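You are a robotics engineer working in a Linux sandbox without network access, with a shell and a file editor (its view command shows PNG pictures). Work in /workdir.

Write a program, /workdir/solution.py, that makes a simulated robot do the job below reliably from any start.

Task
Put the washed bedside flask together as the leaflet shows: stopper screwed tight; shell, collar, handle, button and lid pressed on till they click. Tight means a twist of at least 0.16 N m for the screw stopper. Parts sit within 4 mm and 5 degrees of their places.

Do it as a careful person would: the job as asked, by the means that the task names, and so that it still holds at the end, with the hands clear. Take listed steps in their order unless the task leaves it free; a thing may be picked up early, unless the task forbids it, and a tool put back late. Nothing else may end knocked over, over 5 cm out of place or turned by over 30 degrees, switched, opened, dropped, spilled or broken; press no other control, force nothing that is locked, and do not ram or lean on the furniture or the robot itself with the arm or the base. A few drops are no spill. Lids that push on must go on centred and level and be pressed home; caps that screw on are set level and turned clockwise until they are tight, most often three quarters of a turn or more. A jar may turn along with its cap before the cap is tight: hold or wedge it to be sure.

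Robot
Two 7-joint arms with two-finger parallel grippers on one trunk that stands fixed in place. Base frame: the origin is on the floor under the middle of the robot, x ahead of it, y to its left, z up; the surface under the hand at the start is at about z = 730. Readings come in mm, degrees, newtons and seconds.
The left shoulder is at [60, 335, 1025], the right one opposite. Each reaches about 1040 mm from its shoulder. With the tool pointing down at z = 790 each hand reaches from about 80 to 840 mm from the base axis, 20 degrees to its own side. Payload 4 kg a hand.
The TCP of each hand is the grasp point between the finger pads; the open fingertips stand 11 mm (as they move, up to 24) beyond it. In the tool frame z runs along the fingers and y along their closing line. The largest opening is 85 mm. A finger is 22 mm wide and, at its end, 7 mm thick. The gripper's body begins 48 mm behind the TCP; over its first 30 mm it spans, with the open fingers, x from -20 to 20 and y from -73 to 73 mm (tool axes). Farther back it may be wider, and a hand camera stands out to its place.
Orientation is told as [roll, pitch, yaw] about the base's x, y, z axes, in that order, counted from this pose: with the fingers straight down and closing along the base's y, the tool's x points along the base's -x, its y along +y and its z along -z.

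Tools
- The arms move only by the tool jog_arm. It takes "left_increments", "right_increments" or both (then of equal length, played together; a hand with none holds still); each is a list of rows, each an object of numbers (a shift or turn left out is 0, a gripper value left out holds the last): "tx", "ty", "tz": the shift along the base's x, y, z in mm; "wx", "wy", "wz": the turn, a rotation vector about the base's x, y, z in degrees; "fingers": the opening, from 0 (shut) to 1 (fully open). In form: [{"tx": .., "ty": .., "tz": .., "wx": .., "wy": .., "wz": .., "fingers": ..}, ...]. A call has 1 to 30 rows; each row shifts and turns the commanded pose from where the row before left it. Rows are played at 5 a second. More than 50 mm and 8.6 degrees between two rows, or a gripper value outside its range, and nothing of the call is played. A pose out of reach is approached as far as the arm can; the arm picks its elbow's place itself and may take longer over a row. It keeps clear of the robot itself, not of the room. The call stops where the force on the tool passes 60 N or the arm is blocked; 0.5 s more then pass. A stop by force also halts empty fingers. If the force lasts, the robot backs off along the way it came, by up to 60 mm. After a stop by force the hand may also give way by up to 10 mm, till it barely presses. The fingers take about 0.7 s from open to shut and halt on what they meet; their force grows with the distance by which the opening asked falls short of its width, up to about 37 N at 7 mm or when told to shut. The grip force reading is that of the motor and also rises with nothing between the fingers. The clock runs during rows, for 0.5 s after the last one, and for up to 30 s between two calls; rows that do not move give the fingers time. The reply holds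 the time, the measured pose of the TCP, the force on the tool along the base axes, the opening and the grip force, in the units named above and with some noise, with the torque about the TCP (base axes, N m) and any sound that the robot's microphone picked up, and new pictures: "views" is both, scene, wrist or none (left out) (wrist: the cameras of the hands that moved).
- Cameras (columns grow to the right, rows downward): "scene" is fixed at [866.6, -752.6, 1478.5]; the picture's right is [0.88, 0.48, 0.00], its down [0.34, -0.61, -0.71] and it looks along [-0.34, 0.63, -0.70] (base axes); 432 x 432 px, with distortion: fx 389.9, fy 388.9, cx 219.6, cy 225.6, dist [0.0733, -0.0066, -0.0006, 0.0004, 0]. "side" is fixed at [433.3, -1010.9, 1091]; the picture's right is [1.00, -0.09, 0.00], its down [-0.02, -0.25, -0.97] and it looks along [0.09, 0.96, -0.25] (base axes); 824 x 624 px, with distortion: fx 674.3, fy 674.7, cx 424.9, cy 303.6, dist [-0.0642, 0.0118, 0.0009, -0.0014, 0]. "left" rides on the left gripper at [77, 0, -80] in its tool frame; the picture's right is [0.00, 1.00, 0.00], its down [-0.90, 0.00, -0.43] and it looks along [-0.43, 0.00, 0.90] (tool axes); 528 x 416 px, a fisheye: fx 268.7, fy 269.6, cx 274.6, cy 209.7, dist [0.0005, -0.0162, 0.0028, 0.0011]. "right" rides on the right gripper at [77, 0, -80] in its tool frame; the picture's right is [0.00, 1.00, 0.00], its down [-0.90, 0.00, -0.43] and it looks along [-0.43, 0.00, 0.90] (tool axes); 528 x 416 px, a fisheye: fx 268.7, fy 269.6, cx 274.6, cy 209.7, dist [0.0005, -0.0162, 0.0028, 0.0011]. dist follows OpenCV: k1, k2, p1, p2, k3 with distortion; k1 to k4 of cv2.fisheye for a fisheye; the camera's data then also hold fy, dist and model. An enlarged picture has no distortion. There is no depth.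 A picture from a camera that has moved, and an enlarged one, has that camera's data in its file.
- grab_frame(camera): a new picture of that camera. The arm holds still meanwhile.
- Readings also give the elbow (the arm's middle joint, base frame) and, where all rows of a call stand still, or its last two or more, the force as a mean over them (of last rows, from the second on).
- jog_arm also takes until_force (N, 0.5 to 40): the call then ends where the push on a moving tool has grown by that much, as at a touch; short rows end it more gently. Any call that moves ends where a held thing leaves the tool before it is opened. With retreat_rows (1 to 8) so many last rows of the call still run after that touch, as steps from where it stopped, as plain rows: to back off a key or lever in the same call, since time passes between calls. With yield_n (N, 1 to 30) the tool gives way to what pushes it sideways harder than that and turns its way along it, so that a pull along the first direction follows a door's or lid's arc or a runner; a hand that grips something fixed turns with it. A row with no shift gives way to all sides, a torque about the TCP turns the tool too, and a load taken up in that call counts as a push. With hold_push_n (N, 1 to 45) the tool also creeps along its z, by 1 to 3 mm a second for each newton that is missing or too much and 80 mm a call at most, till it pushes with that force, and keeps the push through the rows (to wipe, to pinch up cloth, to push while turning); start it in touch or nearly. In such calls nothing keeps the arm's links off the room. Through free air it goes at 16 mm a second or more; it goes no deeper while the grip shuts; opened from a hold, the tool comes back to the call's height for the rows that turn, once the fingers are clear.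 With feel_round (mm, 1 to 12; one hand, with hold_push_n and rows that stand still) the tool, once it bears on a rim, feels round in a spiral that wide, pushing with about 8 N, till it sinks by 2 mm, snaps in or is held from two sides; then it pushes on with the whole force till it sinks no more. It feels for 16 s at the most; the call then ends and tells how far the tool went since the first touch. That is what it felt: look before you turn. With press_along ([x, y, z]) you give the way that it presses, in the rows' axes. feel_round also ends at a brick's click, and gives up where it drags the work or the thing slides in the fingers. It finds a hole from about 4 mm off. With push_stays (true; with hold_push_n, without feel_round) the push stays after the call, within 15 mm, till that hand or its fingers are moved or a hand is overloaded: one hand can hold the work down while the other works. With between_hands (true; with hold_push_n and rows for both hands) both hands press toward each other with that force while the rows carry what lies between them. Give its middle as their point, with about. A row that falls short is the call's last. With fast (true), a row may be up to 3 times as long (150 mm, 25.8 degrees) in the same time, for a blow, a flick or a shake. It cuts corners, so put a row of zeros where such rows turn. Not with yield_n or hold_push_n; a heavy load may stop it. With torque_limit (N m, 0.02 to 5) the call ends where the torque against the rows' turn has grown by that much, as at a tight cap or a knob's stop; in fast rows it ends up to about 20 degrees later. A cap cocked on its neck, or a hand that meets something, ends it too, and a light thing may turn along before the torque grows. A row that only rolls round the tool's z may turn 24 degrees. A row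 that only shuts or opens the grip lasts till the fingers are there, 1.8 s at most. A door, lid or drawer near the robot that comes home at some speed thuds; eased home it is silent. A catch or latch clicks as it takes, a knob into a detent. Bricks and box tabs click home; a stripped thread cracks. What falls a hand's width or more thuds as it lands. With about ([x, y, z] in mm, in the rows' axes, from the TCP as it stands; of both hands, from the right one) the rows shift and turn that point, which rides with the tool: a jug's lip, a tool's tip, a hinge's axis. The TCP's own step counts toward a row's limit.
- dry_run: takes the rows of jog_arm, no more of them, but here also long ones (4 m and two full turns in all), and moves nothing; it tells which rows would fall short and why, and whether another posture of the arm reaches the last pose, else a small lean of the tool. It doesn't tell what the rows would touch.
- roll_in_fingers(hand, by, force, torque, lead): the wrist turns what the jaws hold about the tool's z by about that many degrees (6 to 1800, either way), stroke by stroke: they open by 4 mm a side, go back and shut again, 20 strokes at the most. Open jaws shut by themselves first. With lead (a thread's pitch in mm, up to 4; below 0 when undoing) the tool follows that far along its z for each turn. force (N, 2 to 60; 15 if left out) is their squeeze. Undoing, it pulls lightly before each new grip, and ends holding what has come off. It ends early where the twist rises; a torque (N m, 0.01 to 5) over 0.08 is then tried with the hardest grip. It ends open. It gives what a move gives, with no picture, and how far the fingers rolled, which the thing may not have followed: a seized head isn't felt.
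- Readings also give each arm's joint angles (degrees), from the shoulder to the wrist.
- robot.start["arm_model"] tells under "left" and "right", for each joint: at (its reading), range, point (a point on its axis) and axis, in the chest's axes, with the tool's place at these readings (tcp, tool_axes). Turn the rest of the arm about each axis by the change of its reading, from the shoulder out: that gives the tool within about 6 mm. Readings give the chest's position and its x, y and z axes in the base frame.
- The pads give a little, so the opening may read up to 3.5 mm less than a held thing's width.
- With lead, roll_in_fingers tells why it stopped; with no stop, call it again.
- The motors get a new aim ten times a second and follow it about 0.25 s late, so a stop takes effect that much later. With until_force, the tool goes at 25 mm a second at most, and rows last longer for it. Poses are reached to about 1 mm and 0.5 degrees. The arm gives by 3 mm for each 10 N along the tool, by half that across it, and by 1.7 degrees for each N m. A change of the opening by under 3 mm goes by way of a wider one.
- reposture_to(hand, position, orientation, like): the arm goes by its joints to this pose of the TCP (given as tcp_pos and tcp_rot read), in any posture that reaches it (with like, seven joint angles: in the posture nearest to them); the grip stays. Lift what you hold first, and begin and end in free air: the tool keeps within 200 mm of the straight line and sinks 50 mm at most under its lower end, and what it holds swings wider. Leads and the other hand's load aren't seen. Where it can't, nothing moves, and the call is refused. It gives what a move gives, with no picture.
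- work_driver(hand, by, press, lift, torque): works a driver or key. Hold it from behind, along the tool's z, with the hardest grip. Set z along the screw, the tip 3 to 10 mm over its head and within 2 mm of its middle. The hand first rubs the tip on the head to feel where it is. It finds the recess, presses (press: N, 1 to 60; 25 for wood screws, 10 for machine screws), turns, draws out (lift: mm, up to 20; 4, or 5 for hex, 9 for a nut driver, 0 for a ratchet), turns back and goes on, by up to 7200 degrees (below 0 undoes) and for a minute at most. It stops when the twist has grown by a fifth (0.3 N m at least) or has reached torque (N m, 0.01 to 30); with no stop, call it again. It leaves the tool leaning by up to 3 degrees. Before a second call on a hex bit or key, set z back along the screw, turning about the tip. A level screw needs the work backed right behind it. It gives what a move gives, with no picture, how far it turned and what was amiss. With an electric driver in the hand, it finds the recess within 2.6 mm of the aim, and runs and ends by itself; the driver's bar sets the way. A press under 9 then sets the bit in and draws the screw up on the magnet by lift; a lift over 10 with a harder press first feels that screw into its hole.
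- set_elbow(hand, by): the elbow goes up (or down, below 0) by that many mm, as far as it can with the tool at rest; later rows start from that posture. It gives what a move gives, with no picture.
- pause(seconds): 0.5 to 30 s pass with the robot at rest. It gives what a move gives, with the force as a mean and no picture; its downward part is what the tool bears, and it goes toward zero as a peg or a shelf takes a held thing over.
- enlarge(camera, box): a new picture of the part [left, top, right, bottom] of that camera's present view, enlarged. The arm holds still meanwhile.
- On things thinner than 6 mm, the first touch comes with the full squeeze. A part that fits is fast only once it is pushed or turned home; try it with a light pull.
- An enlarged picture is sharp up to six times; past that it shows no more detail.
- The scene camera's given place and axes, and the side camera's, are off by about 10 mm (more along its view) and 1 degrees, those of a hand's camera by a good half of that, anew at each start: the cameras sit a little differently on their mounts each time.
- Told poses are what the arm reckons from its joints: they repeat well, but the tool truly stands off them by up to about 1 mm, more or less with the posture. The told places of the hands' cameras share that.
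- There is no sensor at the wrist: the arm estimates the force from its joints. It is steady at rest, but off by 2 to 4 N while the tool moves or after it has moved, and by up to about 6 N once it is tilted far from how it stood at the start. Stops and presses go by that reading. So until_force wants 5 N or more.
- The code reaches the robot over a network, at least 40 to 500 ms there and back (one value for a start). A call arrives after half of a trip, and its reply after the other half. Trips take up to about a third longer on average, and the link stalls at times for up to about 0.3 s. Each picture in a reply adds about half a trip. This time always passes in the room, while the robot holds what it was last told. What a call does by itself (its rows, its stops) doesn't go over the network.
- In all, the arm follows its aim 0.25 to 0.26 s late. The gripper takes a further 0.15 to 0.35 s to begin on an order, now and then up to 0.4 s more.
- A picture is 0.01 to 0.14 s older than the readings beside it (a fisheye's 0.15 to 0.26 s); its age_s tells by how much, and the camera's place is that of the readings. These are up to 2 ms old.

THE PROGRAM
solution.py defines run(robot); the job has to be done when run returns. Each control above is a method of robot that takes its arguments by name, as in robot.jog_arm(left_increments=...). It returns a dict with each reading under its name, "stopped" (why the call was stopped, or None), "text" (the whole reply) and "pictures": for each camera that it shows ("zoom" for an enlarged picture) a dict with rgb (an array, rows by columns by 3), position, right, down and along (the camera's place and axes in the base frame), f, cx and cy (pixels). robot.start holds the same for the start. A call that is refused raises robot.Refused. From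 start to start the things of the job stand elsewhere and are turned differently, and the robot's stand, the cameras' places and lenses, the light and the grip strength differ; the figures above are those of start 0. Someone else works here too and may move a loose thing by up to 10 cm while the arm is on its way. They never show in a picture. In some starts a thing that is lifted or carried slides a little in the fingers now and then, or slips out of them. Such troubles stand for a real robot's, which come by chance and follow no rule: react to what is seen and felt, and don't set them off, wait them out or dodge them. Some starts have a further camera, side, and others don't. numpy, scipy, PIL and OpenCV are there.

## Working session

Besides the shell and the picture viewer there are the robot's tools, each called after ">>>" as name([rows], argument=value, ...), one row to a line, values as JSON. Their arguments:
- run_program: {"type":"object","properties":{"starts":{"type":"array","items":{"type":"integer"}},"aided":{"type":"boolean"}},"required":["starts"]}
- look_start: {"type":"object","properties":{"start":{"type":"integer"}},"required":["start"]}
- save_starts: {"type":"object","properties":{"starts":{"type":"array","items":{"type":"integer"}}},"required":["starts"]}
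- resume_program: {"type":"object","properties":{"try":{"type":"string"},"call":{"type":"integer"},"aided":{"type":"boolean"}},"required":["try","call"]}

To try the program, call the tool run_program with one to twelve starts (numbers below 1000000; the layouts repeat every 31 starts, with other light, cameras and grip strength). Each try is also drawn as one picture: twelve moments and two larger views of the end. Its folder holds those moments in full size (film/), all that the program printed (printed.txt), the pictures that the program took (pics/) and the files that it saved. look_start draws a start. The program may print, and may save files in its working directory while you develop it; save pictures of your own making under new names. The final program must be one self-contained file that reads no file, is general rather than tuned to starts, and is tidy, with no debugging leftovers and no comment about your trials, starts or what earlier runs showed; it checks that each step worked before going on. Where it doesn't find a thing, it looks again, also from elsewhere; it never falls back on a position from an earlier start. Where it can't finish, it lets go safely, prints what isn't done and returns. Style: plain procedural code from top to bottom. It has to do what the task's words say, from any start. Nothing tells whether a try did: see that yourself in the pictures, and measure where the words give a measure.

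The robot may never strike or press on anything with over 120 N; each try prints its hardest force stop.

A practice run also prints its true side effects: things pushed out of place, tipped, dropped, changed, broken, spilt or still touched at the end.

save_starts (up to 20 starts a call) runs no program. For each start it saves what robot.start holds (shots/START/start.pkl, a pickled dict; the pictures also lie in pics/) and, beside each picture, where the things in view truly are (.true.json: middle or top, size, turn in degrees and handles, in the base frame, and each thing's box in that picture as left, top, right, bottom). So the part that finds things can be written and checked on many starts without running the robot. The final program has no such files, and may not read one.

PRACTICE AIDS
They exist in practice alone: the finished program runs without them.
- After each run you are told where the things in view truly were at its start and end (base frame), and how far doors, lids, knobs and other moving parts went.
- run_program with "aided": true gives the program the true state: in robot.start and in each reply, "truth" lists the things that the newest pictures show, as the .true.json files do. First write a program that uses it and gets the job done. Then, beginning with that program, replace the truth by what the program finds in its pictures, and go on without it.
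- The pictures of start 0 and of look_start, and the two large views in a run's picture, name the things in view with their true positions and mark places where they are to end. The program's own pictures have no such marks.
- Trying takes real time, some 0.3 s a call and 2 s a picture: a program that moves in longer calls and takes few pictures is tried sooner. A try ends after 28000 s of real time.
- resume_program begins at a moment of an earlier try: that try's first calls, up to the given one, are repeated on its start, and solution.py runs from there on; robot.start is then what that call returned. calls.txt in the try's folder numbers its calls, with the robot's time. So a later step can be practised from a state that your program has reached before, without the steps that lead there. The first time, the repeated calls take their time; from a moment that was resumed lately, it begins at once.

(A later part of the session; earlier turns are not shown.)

```bash
cd /workdir && cat mk.sh && wc -l src/*.py && ls runs | tail -30
```

```text
#!/bin/sh
# sh mk.sh            -> dev build;  sh mk.sh final -> final build;  sh mk.sh runs/NNN_startS CALL -> resume build
cd /workdir
cat src/*.py > solution.py
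[ "$1" = final ] && exit 0
cat dev/tail.py >> solution.py
[ -n "$2" ] && python - "$1" "$2" >> solution.py <<'P'
import sys,pickle,zlib,base64
s=pickle.load(open(f'{sys.argv[1]}/state{sys.argv[2]}.pkl','rb')); s.update(pickle.load(open(f'{sys.argv[1]}/room.pkl','rb')))
print('import zlib,base64\nRESUME_N=',sys.argv[2],'\nRESUME=',base64.b64encode(zlib.compress(pickle.dumps(s),9)))
P
[ -n "$3" ] && cat "$3" >> solution.py
python -m py_compile solution.py
   30 src/a_head.py
   89 src/b_shapes.py
  161 src/c_geom.py
  193 src/d_vision.py
   89 src/e_motion.py
  196 src/f_survey.py
  353 src/g_plan.py
  246 src/h_travel.py
  400 src/i_job.py
 1757 total
023_start6
023_start7
024_start6
025_start1
025_start20
025_start5
025_start9
026_start5
027_start10
027_start11
027_start12
027_start13
027_start14
027_start15
027_start16
027_start17
028_start11
028_start14
028_start16
028_start18
028_start19
028_start21
028_start22
028_start23
029_start13
029_start19
029_start24
029_start27
029_start3
029_start7
```

```bash
cd /workdir && cat src/g_plan.py
```

```text
# ---------------------------------------------------------------- planning

def arm_posture(hand, pose):
    """Joint angles, elbow and wrist of the arm when it holds this pose with its elbow up."""
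    wrist = apply(pose, [0, 0, -TOOL_LENGTH])
    span = wrist - SHOULDERS[hand]
    length = np.linalg.norm(span)
    at_shoulder, at_wrist = (np.degrees(np.arccos(np.clip((a * a + length ** 2 - b * b) / (2 * a * length), -1, 1)))
                             for a, b in ((UPPER_ARM, FOREARM), (FOREARM, UPPER_ARM)))
    pitch, bend = np.degrees(np.arccos(span[2] / length)) - at_shoulder, at_shoulder + at_wrist
    upper_arm = frame(SHOULDERS[hand], (0, 0, heading(span))) @ frame(turn=(0, pitch, 0))
    local = (upper_arm @ frame(turn=(0, bend, 0)))[:3, :3].T @ pose[:3, :3]
    side = SIDES[hand]
    joints = [-side * heading(span), pitch, 0, bend, side * heading(local[:, 2]),
              np.degrees(np.arccos(np.clip(local[2, 2], -1, 1))), -side * heading(local[2])]
    return np.array(joints), apply(upper_arm, [0, 0, UPPER_ARM]), wrist


def within_limits(hand, pose):
    (_, _, _, bend, roll, flex, _), _, wrist = arm_posture(hand, pose)
    return 10 < bend < 144 and abs(roll) < 160 and flex < 116 and wrist[0] > 130


def strain(hand, pose, spare=0.0):
    """How awkward the pose is for the arm; infinite when less than spare is left to one of its limits."""
    (_, pitch, _, bend, roll, flex, spin), _, wrist = arm_posture(hand, pose)
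    across = max(-SIDES[hand] * wrist[1], -SIDES[hand] * pose[1, 3])
    if min(bend - 17, 141 - bend, 135 - abs(roll), flex - 12, 113 - flex, 163 - abs(spin), 295 - across, wrist[0] - 160) < spare:
        return np.inf
    excess = [40 - bend, bend - 120, 10 - pitch, abs(roll) - 110, 30 - flex, (abs(spin) - 110) / 2, across - 220,
              (240 - wrist[0]) / 2]
    excess += [150 - np.linalg.norm(wrist - place) for place in state["shunned"][hand]]
    return np.clip(excess, 0, None).sum() / 30


@functools.cache
def hand_points(opening):
    """Points on the fingers, the palm and the cameras, in the tool's frame."""
    blocks = [(-30, -38, -170, 30, 38, -70), (-38, -25, -170, 38, 25, -85), (-55, -20, -122, -30, 20, -85),
              (38, -22, -115, 100, 22, -76), (38, -45, -168, 77, 45, -138)]
    grids = [list(itertools.product(*np.linspace(block[:3], block[3:], 4).T)) for block in blocks]
    return np.vstack([*[link[::3] if index > 3 else link for index, link in enumerate(finger_links(opening))], *grids])


def arm_points(hand, pose, opening):
    """Points of the hand and of the arm's middle line, with the thickness around each."""
    _, elbow, wrist = arm_posture(hand, pose)
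    outside = apply(pose, hand_points(round(opening)))
    middle = np.vstack([np.linspace(apply(pose, [0, 0, -190]), wrist, 5), np.linspace(wrist, elbow, 9)])
    return np.vstack([np.insert(outside, 3, 0, axis=1), np.insert(middle, 3, 52, axis=1)])


def clearance(points, skip):
    """Distances of the points from the room and from the parts not skipped, where that is under 120."""
    cells = np.clip(np.round((points - CORNER) / STEP), 0, np.subtract(state["room"].shape, 1)).astype(int)
    gaps = state["room"][tuple(cells.T)]
    low, high = points[:, :2].min(0) - 180, points[:, :2].max(0) + 180
    for name, pose in state["places"].items():
        if name not in skip and (lying(pose) or np.all((pose[:2, 3] > low) & (pose[:2, 3] < high))):
            gaps = np.minimum(gaps, gap_to(name, pose, points, upright(pose)))
    return gaps


def over_table(pose, opening):
    """Tells whether the fingers close about level, and the whole hand stays above the table."""
    points = hand_points(round(opening))
    return abs(pose[2, 1]) < 0.35 and np.all(apply(pose, points)[:, 2] > TABLE + np.where(points[:, 2] < -25, 7, 1.2))


def pose_cost(hand, pose, opening, skip, rise=0.0):
    """The cost of holding this pose and of rising from it."""
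    if not over_table(pose, opening - 16):
        return np.inf
    cost = max(strain(hand, pose, 5), strain(hand, lifted(pose, rise), 3))
    if cost == np.inf:
        return cost
    points = arm_points(hand, pose, opening)
    gap = np.min(clearance(points[:, :3], skip) - points[:, 3])
    above_tips = apply(inverse(pose), points[:, :3])[:, 2] < -25
    gap = min(gap, np.min((points[:, 2] - points[:, 3])[above_tips]) - TABLE)
    return cost + max(0, 25 - gap) ** 2 / 100 if gap > 4 else np.inf


def carry_height():
    """The height at which a load passes over all loose parts, wherever they may stand."""
    held = [name for name, _ in state["held"].values()]
    return 22 + max([70] + [HEIGHTS[name] for name in PARTS if name not in state["built"] + held])


def load_points(hand, opening):
    """Points on what the hand holds, or else its fingertips' middle, in the tool's frame."""
    name, in_hand = state["held"].get(hand, (None, None))
    return apply(in_hand, hull_points(name)) if name else np.array([[0, 0, finger_reach(opening)]])


def room_for(hand, poses, opening):
    """The least distance of the arm and its load from anything, over these poses."""
    load = load_points(hand, opening)
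    points = np.vstack([np.vstack([arm_points(hand, pose, opening), np.insert(apply(pose, load), 3, 0, axis=1)])
                        for pose in poses])
    return np.min(clearance(points[:, :3], state["held"].get(hand, [])[:1]) - points[:, 3])


def route(hand, start, end, opening):
    """Corners of a clear way from start to end: up over the loose things, across or around, and down."""
    load = load_points(hand, opening)
    least = [max(0, TABLE + carry_height() - apply(pose, load)[:, 2].min()) for pose in (start, end)]
    lifts = sorted(itertools.product((0, 25, 50, 80, 120, 160, 210, -50, -100), repeat=2),
                   key=lambda pair: sum(lift if lift >= 0 else 300 - lift for lift in pair))
    sideways = unit(np.cross([0, 0, 1], (end - start)[:3, 3]))
    widest, best = min(3, 2 * room_for(hand, [start], opening) - 1), None
    for aside, pair in itertools.product((0, 130, -130), lifts):
        corners = [lifted(pose, max(0, low + lift)) for pose, low, lift in zip((start, end), least, pair)]
        if aside:
            narrowest = min(way(hand, *corners), key=lambda pose: room_for(hand, [pose], opening))
            corners.insert(1, frame(aside * sideways) @ narrowest)
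        if any(strain(hand, corner) == np.inf for corner in corners[int(strain(hand, start) == np.inf):]):
            continue
        poses = [pose for a, b in itertools.pairwise(corners) for pose in way(hand, a, b, 20)]
        room = room_for(hand, [corners[0], *poses], opening) - abs(aside) / 26
        if room > widest + 0.5 and all(within_limits(hand, pose) for pose in poses):
            widest, best = room, [*corners, end]
        if widest > (12 if aside else 24):
            break
    return best


def grip_pose(name, turn, tilt):
    """The tool's pose in the frame of a standing part that it grips, and the part's width there."""
    width, depth, _ = GRIPS[name]
    offset = 0
    if name == "handle":
        width, offset = (46, 2) if turn % 180 else (width, -8)
    aside = np.clip(tilt / 4, -6, 6)
    height = HEIGHTS[name] - depth + (11 - abs(aside)) * abs(np.sin(np.radians(tilt)))
    return hand_pose((offset, 0, height), turn, tilt) @ frame((aside, 0, -finger_reach(width))), width


def grip_turns(name):
    """The turns about the part's axis in which the fingers find a plain wall."""
    return [turn for turn in range(0, 360, 90 if name == "handle" else 15) if name != "collar" or abs(turn % 180 - 90) >= 45]


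def standing_grips(name, for_flask):
    return [(tilt / 30 if tilt >= 0 else -tilt / 8, *grip_pose(name, turn, tilt))
            for turn in ([0] if name == "handle" and for_flask else grip_turns(name))
            for tilt in (range(-10, 51, 10) if for_flask else range(-30, 71, 10))]


def grip_at(point, turn, tilt, width, beyond, aside=0):
    """The tool's pose with its fingertips that far beyond a point, and that far aside."""
    return hand_pose(point, turn, tilt) @ frame((aside, 0, beyond - finger_reach(width)))


def fallen_grips(name, turn):
    """Grips from above on a part that has fallen, with the fingers in this turn about its axis."""
    place, girths, grips = state["places"][name], GIRTHS[name], []
    if name in BOXES:
        girths = girths[-1:] if (turn % 180 if name == "handle" else not lying(place)) else girths[:-1]
    for (width, x, z), tilt, (beyond, aside) in itertools.product(girths, range(-175, 180, 10), PAD_SPOTS):
        grip, outside = grip_at((x, 0, z), turn, tilt, width, beyond, aside), hand_points(round(width))
        pose, body = place @ grip, apply(grip, outside[outside[:, 2] < -30])
        if lean_of(pose) < 72 and over_table(pose, width) and gap_to(name, np.eye(4), body).min() > 3:
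            cost = (lean_of(pose) / 50) ** 2 + 3 / beyond + abs(aside) / 15 + 0.2 * (z != girths[0][2]) + 4 * abs(pose[2, 1])
            grips.append((cost, grip, width))
    return grips


def suited_grips(grips, rest):
    """For each tilt of the tool, the best grip with which the part can be put down in this rest."""
    best = {}
    for cost, grip, width in sorted(grips, key=lambda each: each[0]):
        if over_table(lifted(rest @ grip, TABLE), width):
            best.setdefault(tuple(grip[2, :3].round(2)), (cost + (lean_of(rest @ grip) / 50) ** 2, grip, width))
    return list(best.values())


def on_flask(pose):
    return pose[2, 3] > TABLE + 5 and upright(pose)


def plan_move(name, grips, goals):
    """The cheapest cost, hand, grip, width and goal for taking the part to one of the goals.

    A grip is its cost, the tool's pose in the part's frame and the width. A goal is its cost, the
    part's pose and the height from which it comes down."""
    place, known, picks = state["places"][name], {}, []
    rise = entry_height(name) + 10 if on_flask(place) else carry_height()
    for hand, (cost, grip, width) in itertools.product(SIDES, grips):
        cost += pose_cost(hand, lifted(place @ grip, 20 * on_flask(place)), min(85, width + 16), [name], rise)
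        if cost < np.inf:
            spin = lean_and_spin(hand, place @ grip)[1]
            cost += abs(spin - lean_and_spin(hand, tool_pose(hand))[1]) / 500 + 0.2 * (hand != state["working"])
            picks.append((cost, hand, grip, width, spin))
    best = (np.inf, None, None, None, None)
    for cost, hand, grip, width, spin in sorted(picks, key=lambda pick: pick[0]):
        for extra, goal, rise in goals:
            if cost + extra < best[0]:
                pose = lifted(goal @ grip, 20 * on_flask(goal))
                key = (hand, *np.round(pose, 1).ravel())
                if key not in known:
                    known[key] = pose_cost(hand, pose, min(85, width + 14), [name], rise), lean_and_spin(hand, pose)[1]
                total = cost + extra + known[key][0] + abs(known[key][1] - spin) / 500
                if total < best[0]:
                    best = (total, hand, grip, width, goal)
    return best


def seat_pose(name, target, yaw=0):
    """Where the part goes on the flask, given the pose of the part that it is lined up with."""
    height = TABLE + SEATS[name][0] + THREAD_DEPTH * (name == "stopper")
    if name == "handle":
        return frame((*target[:2, 3], height), (0, 0, heading(target[:, 0]))) @ frame((HANDLE_OFFSET, 0, 0))
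    return frame((*target[:2, 3], height), (0, 0, yaw))


def entry_height(name):
    """How far above its seat the part is clear of what it goes into."""
    top = max(state["places"][each][2, 3] + HEIGHTS[each] for each in state["built"])
    return 23 if name == "handle" else top + 6 - seat_pose(name, np.eye(4))[2, 3]


def top_pose(hand, name, place, spin=0):
    """The pose of the hand that fastens the part from above."""
    yaw = bearing(hand, place[:3, 3]) + 180 + spin
    if name == "stopper":
        return frame(place[:3, 3]) @ grip_pose(name, yaw, 0)[0]
    return backed(hand_pose(apply(place, [0, 0, HEIGHTS[name]]), yaw), finger_reach(PRESS_OPENING))


def plan_side_grip(hand, name, place):
    """The cheapest cost and grip for holding the flask by its shell, or by its collar from the spout's side."""
    flask, outside = state["built"] + ["collar"], hand_points(85)
    collar = state["places"]["collar"]
    pieces = [("collar", collar)] + [("handle", seat_pose("handle", collar))] * (name == "collar" or "handle" in flask)
    (width, height, *tilts), plans = SIDE_GRIPS[name], [(np.inf, None)]
    for turn, tilt in itertools.product(range(0, 360, 10), tilts):
        grip = grip_at((0, 0, height), turn, tilt, width, 7)
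        pose, swing = place @ grip, heading(grip[:, 2]) * (name == "collar")
        crossing = SIDES[hand] * pose[1, 2]
        if crossing > 0.2 or abs(swing) > 55 or strain(hand, pose, 5) == np.inf:
            continue
        if all(gap_to(*piece, apply(pose, outside[outside[:, 2] < -30])).min() > 6 for piece in pieces):
            cost = max(pose_cost(hand, backed(pose, back), 85, flask) for back in (0, SIDE_RUN))
            plans.append((cost + 0.5 * (1 + crossing) + (swing / 70) ** 2, grip))
    return min(plans, key=lambda plan: plan[0])


def plan_fastening(name, held):
    """The cheapest cost, hand over the named part, hand that holds the flask, and grip on the held part."""
    seat, plans = seat_pose(name, state["places"]["shell"]), []
    for hand, holder in itertools.permutations(SIDES):
        cost, grip = plan_side_grip(holder, held, state["places"][held])
        plans.append((cost + strain(hand, lifted(top_pose(hand, name, seat), 30), 3), hand, holder, grip))
    return min(plans, key=lambda plan: plan[0])


def later_cost(collar):
    """With the collar in this pose: the cost of fastening, of fitting the handle, and of its being in the way."""
    stand, state["places"]["collar"] = state["places"]["collar"], collar
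    cost = plan_fastening("collar", "shell")[0] + plan_fastening("lid", "collar")[0]
    if cost < np.inf:
        seat, grips = seat_pose("handle", collar), standing_grips("handle", True)
        costs = [extra + pose_cost(hand, lifted(seat @ grip, 20), 30, ["handle"], 70) + REGRIP_COST
                 for hand in SIDES for extra, grip, _ in grips]
        if "handle" in state["places"]:
            costs.append(plan_move("handle", grips, [(0, seat, 70)])[0])
        gaps = [np.linalg.norm((seat - place)[:2, 3]) for name, place in state["places"].items() if name in PARTS[-4:]]
        cost += min(costs) + (110 - min([110, *gaps])) / 15
    state["places"]["collar"] = stand
    return cost


def flask_goals(name):
    target = state["places"][SEATS[name][1]]
    if name == "handle":
        return [(0, seat_pose(name, target), 70)]
    seats = [seat_pose(name, target, yaw) for yaw in range(0, 360, 15)]
    return [(later_cost(seat) if name == "collar" else 0, seat, entry_height(name) + 10) for seat in seats]


def spot_costs(name, spots):
    """How ill each spot suits the part: too far from or near to a shoulder, or crowded."""
    spans = np.array([np.linalg.norm((spots - shoulder)[:, :2], axis=1) for shoulder in SHOULDERS.values()])
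    low, high = (clearance(spots + [0, 0, z], [name]) for z in (5, 100))
    low = low - RADII[name]
    cost = ((spans - 600).clip(0) + (380 - spans).clip(0)).sum(0) / 120 + (spans.min(0) - 610).clip(0) / 30
    if name == "foot":
        ahead, aside = spots[:, 0], np.abs(spots[:, 1])
        cost += (400 - ahead).clip(0) / 60 + (aside - 160).clip(0) / 50 + (aside - 272).clip(0)
    return cost + (40 - low).clip(0) / 30 + (110 - high).clip(0) / 80, low


def free_spots(name, count):
    """The best free spots of the table for the part, with their costs."""
    low, high = state["table"].min((0, 1)), state["table"].max((0, 1))
    spots = np.array([(x, y, TABLE) for x in np.arange(low[0], high[0], 8) for y in np.arange(low[1], high[1], 8)
                      if cv2.pointPolygonTest(state["table"], (float(x), float(y)), True) > 8])
    costs, gaps = spot_costs(name, spots)
    costs[gaps < 14] = np.inf
    best = []
    for _ in range(count):
        best.append((costs.min(), spots[costs.argmin()]))
        costs[np.linalg.norm(spots - best[-1][1], axis=1) < 60] = np.inf
    return best


def table_goals(name, spots, rest=np.eye(4)):
    """Goals in which the part rests in this way on one of the spots."""
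    goals = [(cost, frame(spot, (0, 0, yaw)) @ rest, carry_height()) for cost, spot in spots for yaw in range(0, 360, 15)]
    return [goal for goal in goals if clearance(apply(goal[1], hull_points(name)), [name]).min() > 8]


def plan_raising(name):
    """Plans to stand a fallen part up. A flat one may be let go aslant, and one on its head may be laid down.

    Where the hands have no room for any of that, the part is moved as it lies."""
    place, spots = state["places"][name], free_spots(name, 4)
    balance = np.degrees(np.arctan2(2 * SOLIDS[name][0][1], HEIGHTS[name]))
    ways = [(0, 0, 0)] + [(1 + tilt / 30 + drop / 20, tilt, drop) for tilt in (20, 40, 60) if tilt < balance - 9 for drop in (0, 30)]
    ways += [(6, FALLS[name][0][1], 0)] * (not lying(place) and name != "foot")
    best, all_grips, raising = (np.inf, None, None, None, None), [], []
    for turn in grip_turns(name):
        grips = fallen_grips(name, turn)
        all_grips += grips
        for (extra, tilt, drop), side in itertools.product(ways, (1, -1)):
            rest = lifted(resting(name, (0, side * tilt, 0), -turn), drop)
            suited = suited_grips(grips, rest)
            raising += suited[:1]
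            if suited and extra < best[0]:
                goals = [(cost + extra, goal, rise) for cost, goal, rise in table_goals(name, spots, rest)]
                best = min(best, plan_move(name, suited, goals), key=lambda plan: plan[0])
    if best[0] < np.inf or not raising:
        return best
    rest = frame((*-middle_of(name, place)[:2], -TABLE)) @ place
    goals = [(cost + min(pose_cost(hand, goal @ grip, width + 16, [name]) for hand in SIDES for _, grip, width in raising[:12]),
              goal, rise) for cost, goal, rise in table_goals(name, spots, rest)]
    return plan_move(name, sorted(all_grips, key=lambda grip: grip[0])[:150], goals)


def plan_step(name):
    """Plans to take the part to the flask or, where that is awkward, to a handier spot first."""
    if not upright(state["places"][name]):
        return plan_raising(name)
    if name == "foot":
        return plan_move(name, standing_grips(name, False), table_goals(name, free_spots(name, 6)))
    direct = plan_move(name, standing_grips(name, True), flask_goals(name))
    if direct[0] < (2 * REGRIP_COST + 3 * (name == "collar") if name not in state["shifted"] else np.inf):
        return direct
    detour = plan_move(name, standing_grips(name, False), table_goals(name, free_spots(name, 6)))
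    return detour if detour[0] + REGRIP_COST < direct[0] else direct
```

```bash
cd /workdir && cat src/a_head.py src/b_shapes.py src/c_geom.py && cat dev/q39.py dev/f10.py
```

```text
"""Puts the bedside flask together with two arms and their hand cameras.

Lengths are in mm and angles in degrees. Poses are 4 x 4 matrices in the base frame. A part's own
frame lies in the middle of its underside, with z up.
"""
import contextlib
import functools
import itertools
import re

import cv2
import numpy as np
from scipy import ndimage
from scipy.spatial.transform import Rotation

TABLE = 730.0
SIDES = {"left": 1, "right": -1}
SHOULDERS = {hand: np.array([60.0, 335 * side, 1025]) for hand, side in SIDES.items()}
PARKING = {hand: np.array([450.0, 450 * side, 1060]) for hand, side in SIDES.items()}
UPPER_ARM, FOREARM, TOOL_LENGTH = 421.0, 314.0, 310.0
DOWN = np.diag([-1.0, 1.0, -1.0, 1.0])

# The stretch of table that is searched: its corner, and its tiles with their side and search step.
CORNER, TILES, TILE, STEP = np.array([130.0, -680.0, TABLE]), (6, 8), 160, 4
# Where the left hand looks over the table from: x, y, z, spin and tilt. The right hand mirrors it.
OUTLOOKS = [(460, 60, 1120, -145, 0), (600, 140, 1090, -95, 20), (480, -30, 1110, -35, 15),
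            (620, 120, 1090, 25, 20), (560, 330, 1110, 90, 0)]

state = {}

# Outlines of the round parts: (radius, height, 1 where that corner shows as an edge, 2 if only from near).
PROFILES = {
    "foot": [(0, 0, 0), (38.8, 0, 1), (38.9, 12, 1), (32.5, 12, 0), (33.2, 19, 0), (31, 23, 1),
             (23.3, 23, 1), (21.6, 21, 0), (21.6, 11.5, 1), (0, 11.5, 0)],
    "cushion": [(7, 9, 0), (7, 0, 1), (19.5, 0, 0), (20.9, 2, 1), (20.6, 23.5, 1), (9.9, 24, 1), (7.2, 19, 0),
                (7, 9, 0)],
    "shell": [(35, 0, 0), (35.8, 0, 1), (35.8, 150, 1), (34.8, 150, 1), (35, 0, 0)],
    "liner": [(0, 0, 0), (25, 0, 0), (31.7, 10.5, 1), (31.7, 112, 0), (26, 120.5, 1), (18.3, 120.5, 0),
              (18.3, 162.6, 2), (16, 162.6, 1), (16, 120, 0), (0, 10, 0)],
    "spacer": [(20, 9, 0), (20, 0, 1), (32, 0, 0), (32.7, 1.2, 1), (32.9, 6.1, 1), (25.7, 6.1, 1), (25.7, 18.6, 0),
               (25.1, 19.5, 1), (19.9, 19.5, 1), (20, 9, 0)],
    "seal": [(19.5, 11, 0), (19.5, 0, 1), (22.8, 0, 1), (22.9, 13, 0), (22, 14.5, 1), (15.7, 14.5, 1),
             (15.7, 11, 0), (19.5, 11, 0)],
    "collar": [(37, 0, 0), (38.8, 0, 1), (39.3, 25.5, 0), (28.5, 44, 0), (28.8, 63.6, 1), (24.9, 63.6, 1),
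               (23.5, 62, 0), (23.5, 55.6, 0), (16.4, 55.6, 1), (15.3, 48, 0), (37, 20, 0), (37, 0, 0)],
    "strainer": [(0, 0, 0), (13, 0, 0), (14.6, 2.3, 1), (14.6, 50, 0), (18.8, 50, 1), (18.8, 66, 0),
                 (17.6, 67.6, 1), (12.8, 67.6, 1), (12.8, 2, 0), (0, 2, 0)],
    "stopper": [(0, 20, 0), (20.5, 20, 1), (20.5, 0, 1), (22, 0, 0), (22.9, 1.4, 1), (22.9, 32, 0),
                (21.8, 34, 1), (9, 34, 1), (7.5, 22, 0), (0, 22, 0)],
    "button": [(0, 0, 0), (6.3, 0, 0), (7.1, 1, 1), (7.1, 9.6, 0), (10.8, 9.6, 1), (10.8, 20, 0),
               (9.1, 22, 1), (0, 22, 0)],
    "lid": [(25, 0, 0), (28.9, 0, 1), (29, 44.7, 1), (27, 47, 1), (18.4, 47, 2), (16, 47, 2), (0, 47, 0)],
}
# Square features: lowest and highest x, y, z.
BOXES = {
    "handle": [(-20.8, -8.8, 107, 25.1, 8.8, 115.6), (14.6, -8.7, 9, 24.9, 8.7, 107),
               (-24.3, -8.8, 1.5, 25.1, 8.8, 9), (-20.6, -6, 89, -12.6, 6, 107)],
    "collar": [(38.8, -9.4, 8.8, 53.8, 9.4, 29.8)],
}
# Further edges, each also mirrored in y: the collar's spout and socket, and the pads of the open fingers.
LINES = {
    "collar": [(-27, 10.7, 63.6, -46, 5.6, 63.6), (-28, 8, 63.6, -45.5, 3.2, 63.6),
               (40.6, 7.8, 29.8, 52.1, 7.8, 29.8), (40.6, 0, 29.8, 40.6, 7.8, 29.8),
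               (52.1, 0, 29.8, 52.1, 7.8, 29.8)],
    "fingers": [(9.2, 45.4, -25.6, 9.2, 45.4, 9.7), (9.2, 50.9, -25.6, 9.2, 50.9, 9.7),
                (9.2, 42.6, 9.7, 9.2, 50.9, 9.7), (9.2, 45.4, -25.6, 9.2, 50.9, -25.6),
                (9.2, 42.6, 9.7, -10.2, 42.6, 9.7), (-10.2, 42.6, 9.7, -10.2, 42.6, -25.6)],
}
# Upright cylinders that enclose each part: middle along x, radius, bottom, top.
SOLIDS = {
    "foot": [(0, 39, 0, 23)], "cushion": [(0, 21, 0, 24)], "shell": [(0, 36, 0, 150)],
    "liner": [(0, 32, 0, 120), (0, 18.5, 0, 162.6)], "spacer": [(0, 33, 0, 6), (0, 26, 0, 19.5)],
    "seal": [(0, 23, 0, 14.5)], "collar": [(0, 39.5, 0, 33), (46, 11, 9, 30), (-37, 10, 45, 63.6), (0, 29, 0, 63.6)],
    "handle": [(-16, 11, 0, 116), (0, 11, 0, 116), (16, 11, 0, 116.5)], "strainer": [(0, 19, 0, 67.6)],
    "stopper": [(0, 23, 0, 34)], "button": [(0, 11, 0, 22)], "lid": [(0, 29, 0, 47)],
}
PARTS = list(SOLIDS)
HEIGHTS = {name: solids[-1][3] for name, solids in SOLIDS.items()}
RADII = {name: max(abs(x) + radius for x, radius, _, _ in solids) for name, solids in SOLIDS.items()}

# How each part is gripped: its width there, how far the fingertips go below its top, and the squeeze.
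GRIPS = {
    "foot": (66, 9, 66), "cushion": (42, 10, 5), "shell": (71.5, 30, 12), "liner": (37, 26, 12),
    "spacer": (51.5, 10, 6), "seal": (45.5, 12, 3), "collar": (57.6, 15, 58), "handle": (17.6, 8.5, 18),
    "strainer": (37.6, 8, 38), "stopper": (45.8, 17, 46), "button": (21.6, 9, 22), "lid": (58, 25, 58),
}
# Where a fallen part can be gripped: its width there, and the x and z of that place.
GIRTHS = {
    "foot": [(77.8, 0, 6), (77.8, 0, 3)], "cushion": [(42, 0, 13), (42, 0, 7)], "shell": [(71.5, 0, 115)],
    "liner": [(63.6, 0, 95)], "spacer": [(65.6, 0, 4)], "seal": [(45.5, 0, 8), (45.5, 0, 4)],
    "collar": [(57.6, 0, 54), (78.2, 0, 14)], "handle": [(17.6, 19.8, 66), (17.6, -8, 111), (10.3, 19.8, 66)],
    "strainer": [(37.6, 0, 58), (37.6, 0, 54)], "stopper": [(45.8, 0, 19), (45.8, 0, 10)],
    "button": [(21.6, 0, 15), (21.6, 0, 12)], "lid": [(58, 0, 26), (58, 0, 14)],
}
# Spots on the finger pads for such a grip: how far from the tip, and how far aside.
PAD_SPOTS = [(9, 0), (4, 0), (4, 6), (4, -6), (1, 0)]
# The turns in which each part may come to rest when it falls.
FALLS = {name: [(0, tilt, 0), (0, 180, 0)] for name, tilt in {
    "cushion": 90, "spacer": 118, "seal": 90, "collar": 106, "strainer": 85, "stopper": 90, "button": 90, "lid": 90}.items()}
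FALLS.update(foot=[(0, 180, 0)], shell=[(0, 90, 0)], liner=[(0, 90, 0)],
             handle=[(0, 90, 0), (0, -90, 0), (90, 0, 0), (-90, 0, 0), (0, 180, 0)])
# The colour along the outlines of those parts that are not grey: logarithms of red and of blue over green.
TINTS = {"foot": (-0.09, 0.25), "spacer": (0.16, -0.25), "seal": (0.44, -0.13), "collar": (-0.09, 0.25),
         "handle": (-0.06, 0.17), "strainer": (0.07, -0.22), "button": (0.42, -0.04)}
# Height of each part's underside in the finished flask, and the part that it is lined up with.
SEATS = {
    "cushion": (12, "foot"), "shell": (12, "foot"), "liner": (36, "shell"), "spacer": (156.7, "liner"),
    "seal": (187.5, "liner"), "collar": (152, "shell"), "handle": (75.5, "collar"), "strainer": (158.3, "collar"),
    "stopper": (208.5, "collar"), "button": (232.3, "stopper"), "lid": (216, "button"),
}
# The hardest push, in newtons, for each part that has to click.
CLICK_FORCES = {"shell": 18, "collar": 18, "handle": 9, "button": 14, "lid": 22}
# Parts that are laid on loosely and then fastened from above, and what the other hand holds meanwhile.
STEADIED = {"collar": "shell", "stopper": "collar", "lid": "collar"}
# How the flask is held from the side: the width and the height of the grip, and the tilts of the tool.
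SIDE_GRIPS = {"shell": (71.5, 115, -60, -75, 80), "collar": (78.2, 14, -75, -88, 90)}
HANDLE_OFFSET, THREAD_DEPTH, THREAD_PITCH, TWIST = 62.9, 6.0, 4.0, 0.24
SIDE_RUN, PRESS_OPENING, REGRIP_COST, ATTEMPTS = 70.0, 46.0, 2.0, 10


# ---------------------------------------------------------------- geometry

def frame(position=(0, 0, 0), turn=(0, 0, 0)):
    """The pose with this position and rotation vector."""
    pose = np.eye(4)
    pose[:3, :3] = cv2.Rodrigues(np.radians(np.array(turn, float)))[0]
    pose[:3, 3] = position
    return pose


def apply(pose, points):
    return np.asarray(points, float) @ pose[:3, :3].T + pose[:3, 3]


def lifted(pose, height):
    return frame((0, 0, height)) @ pose


def backed(pose, distance):
    return pose @ frame((0, 0, -distance))


def inverse(pose):
    return np.linalg.inv(pose)


def turn_of(rotation):
    return Rotation.from_matrix(rotation[:3, :3]).as_rotvec(degrees=True)


def unit(vectors):
    return vectors / (np.linalg.norm(vectors, axis=-1, keepdims=True) + 1e-12)


def lean_of(tool):
    """The angle between the fingers and straight down."""
    return np.degrees(np.arccos(np.clip(-tool[2, 2], -1, 1)))


def heading(vector):
    return np.degrees(np.arctan2(vector[1], vector[0]))


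def wrap(angle):
    return (angle + 180) % 360 - 180


def line_points(a, b, spacing):
    """Points along a line, with their direction."""
    count = max(2, int(np.linalg.norm(b - a) / spacing))
    points = a + (np.arange(count)[:, None] + 0.5) / count * (b - a)
    return np.hstack([points, np.tile(unit(b - a), (count, 1))])


def box_corners(box):
    return np.array(list(itertools.product(*zip(box[:3], box[3:]))), float)


@functools.cache
def box_lines(box, spacing):
    corners = box_corners(box)
    return np.vstack([line_points(corners[i], corners[i | bit], spacing)
                      for i in range(8) for bit in (1, 2, 4) if not i & bit])


def hidden(name, points, eye):
    """Tells which points the part hides from the eye, all in the part's frame."""
    ray = unit(eye - points)
    blocked = np.zeros(len(points), bool)
    profile = PROFILES.get(name, [])
    for (r0, z0, _), (r1, z1, _) in zip(profile, profile[1:]):
        if abs(z1 - z0) < 1e-6:
            t = (z0 - points[:, 2]) / (ray[:, 2] + 1e-9)
            r = np.hypot(*(points + t[:, None] * ray).T[:2])
            blocked |= (t > 1.2) & ((r - r0) * (r - r1) < 0)
            continue
        slope = (r1 - r0) / (z1 - z0)
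        radius = r0 + slope * (points[:, 2] - z0)
        a = (ray[:, :2] ** 2).sum(1) - (slope * ray[:, 2]) ** 2 + 1e-12
        b = (ray[:, :2] * points[:, :2]).sum(1) - radius * slope * ray[:, 2]
        root = b * b - a * ((points[:, :2] ** 2).sum(1) - radius ** 2)
        for sign in (-1, 1):
            t = (-b + sign * np.sqrt(np.abs(root))) / a
            z = points[:, 2] + t * ray[:, 2]
            blocked |= (root > 0) & (t > 1.2) & ((z - z0) * (z - z1) < 0)
    for box in BOXES.get(name, []):
        t = (np.reshape(box, (2, 1, 3)) - points) / (ray + 1e-9)
        blocked |= t.max(0).min(1) > np.maximum(t.min(0).max(1), 0) + 0.3
    return blocked


def outline(name, eye, near=True):
    """Rows of point and direction on the edges that the eye sees, in the part's frame."""
    spacing = 2.0 if near else 3.0
    rows = [box_lines(box, spacing) for box in BOXES.get(name, [])]
    for line, side in itertools.product(LINES.get(name, []), (-1, 1)):
        rows.append(line_points(*np.reshape(line, (2, 3)) * [1.0, side, 1.0], spacing))
    profile = PROFILES.get(name, [])
    for (r0, z0, _), (r, z, sharp), (r1, z1, _) in zip(profile, profile[1:], profile[2:]):
        angle = np.linspace(0, 2 * np.pi, int(2 * np.pi * r / spacing), endpoint=False)
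        c, s = np.cos(angle), np.sin(angle)
        out, up = eye[0] * c + eye[1] * s - r, eye[2] - z
        grazed = (out * (z - z0) - up * (r - r0)) * (out * (z1 - z) - up * (r1 - r)) < 0
        rows.append(np.column_stack([r * c, r * s, z + 0 * c, -s, c, 0 * c])[grazed | (0 < sharp <= 1 + near)])
    for (r0, z0, _), (r1, z1, _) in zip(profile, profile[1:]):
        if z1 - z0 > 3:
            cosine = (r0 + (r1 - r0) * (eye[2] - z0) / (z1 - z0)) / (np.hypot(*eye[:2]) + 1e-9)
            for sign in (-1, 1) if abs(cosine) < 1 else ():
                angle = np.arctan2(eye[1], eye[0]) + sign * np.arccos(cosine)
                c, s = np.cos(angle), np.sin(angle)
                rows.append(line_points(np.array([r0 * c, r0 * s, z0]), np.array([r1 * c, r1 * s, z1]), spacing))
    rows = np.vstack(rows)
    return rows[~hidden(name, rows[:, :3], eye)]


def gap_to(name, pose, points, grounded=False):
    """Distances of the points from the part; grounded, the space under it counts as its own."""
    x, y, z = np.moveaxis(apply(inverse(pose), points), -1, 0)
    return np.min([np.hypot((np.hypot(x - middle, y) - radius).clip(0), z - np.clip(z, -np.inf if grounded else bottom, top))
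                   for middle, radius, bottom, top in SOLIDS[name]], 0)


@functools.cache
def hull_points(name):
    """Points on the outside of the part, in its own frame."""
    return np.array([(middle + radius * np.cos(angle), radius * np.sin(angle), z)
                     for middle, radius, bottom, top in SOLIDS[name]
                     for z in np.linspace(bottom, top, 2 + int((top - bottom) / 40))
                     for angle in np.linspace(0, 2 * np.pi, 4 + int(radius / 3), endpoint=False)])


def middle_of(name, pose):
    return apply(pose, [0, 0, HEIGHTS[name] / 2])


def top_of(name, pose):
    return apply(pose, hull_points(name))[:, 2].max()


def upright(pose):
    return pose[2, 2] > 0.999


def lying(pose):
    return abs(pose[2, 2]) < 0.9


def resting(name, turn, roll=0):
    """The pose of the part that rests in this turn on level ground, with its middle over the origin."""
    pose = frame(turn=turn) @ frame((0, 0, -HEIGHTS[name] / 2), (0, 0, roll))
    lows = [pose[2, 3] + z * pose[2, 2] - r * np.hypot(*pose[2, :2]) for r, z, _ in PROFILES.get(name, [(0, 0, 0)])]
    lows += [apply(pose, box_corners(box))[:, 2].min() for box in BOXES.get(name, [])]
    return lifted(pose, -min(lows))


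def rests(name, turn=(0, 0, 0)):
    """The resting pose in as many yaws as it takes to find the part."""
    pose = resting(name, turn, 90 * (name == "collar"))
    count = int(HEIGHTS[name] / 4) + 14 if lying(pose) else 18 if name == "handle" else 1
    return [frame(turn=(0, 0, yaw)) @ pose for yaw in np.linspace(0, 360, count, endpoint=False)]
# plans for the fallen parts in saved 'raise' states
exec(open('/workdir/dev/lib.py').read())
for d in sys.argv[1:]:
    for m in re.finditer(r'\[(\d+) \d+s\] ===== raise (\w+)',open(d+'/dev.txt').read()):
        load_state(d[5:],int(m[1])); n=m[2]; t=time.time(); c,h,g,w,goal=plan_raising(n); p=state['places'][n]; ang=lambda z:f'{np.degrees(np.arccos(np.clip(z,-1,1))):.0f}'
        print(d[9:],m[1],n,ang(p[2,2]),f'{c:.1f}',*([] if h is None else ['->',ang(goal[2,2]),'lean',ang(-(p@g)[2,2]),ang(-(goal@g)[2,2]),'low',round(apply(goal,hull_points(n))[:,2].min()-730)]),f'{time.time()-t:.0f}s',end=' | ',flush=True)
    print()

def assemble():
    survey()
    rng=np.random.default_rng(int(state['places']['foot'][0,3])+SEED)
    for name in rng.permutation(WHICH)[:COUNT].tolist():
        tilt=float(rng.choice([70,95] if HEIGHTS[name]>60 else [85,120])); _checkpoint('drop '+name)
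        try:
            ways=[(rng.random(),resting(name,(0,tilt,0))@frame(turn=(0,0,r))) for r in range(0,360,90)]
            cost,hand,grip,width,goal=plan_move(name,standing_grips(name,False),[(c,lifted(g,45),30) for c,g,_ in table_goals(name,ways,2)])
            if cost==np.inf: print(name,'cannot drop'); continue
            work_with(hand); take(hand,name,grip,width); travel(hand,goal@grip)
            state['places'][name]=held_pose(hand); del state['held'][hand]; set_fingers(hand,85); move(hand,lifted(tool_pose(hand),60)); call('pause',seconds=4); state['lost'].append(name)
        except RuntimeError as e: print(name,'drop trouble',e); continue
        story=[]
        for attempt in range(6):
            try:
                empty_hands(); find_lost(); p=state['places'][name]; t=_true(name)
                story.append(f"{np.degrees(np.arccos(p[2,2])):.0f}/{t and t[2]}")
                if upright(p): story.append('OK'); break
                _checkpoint('raise '+name)
                cost,hand,grip,width,goal=plan_step(name)
                if cost==np.inf: story.append('noplan'); break
                work_with(hand); take(hand,name,grip,width); set_down(hand,goal)
            except RuntimeError as e:
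                dlog('TROUBLE',name,e); story.append(str(e)[-22:])
                if 'nowhere' in str(e): state['lost'].clear(); break
        print(name,tilt,*story)
```

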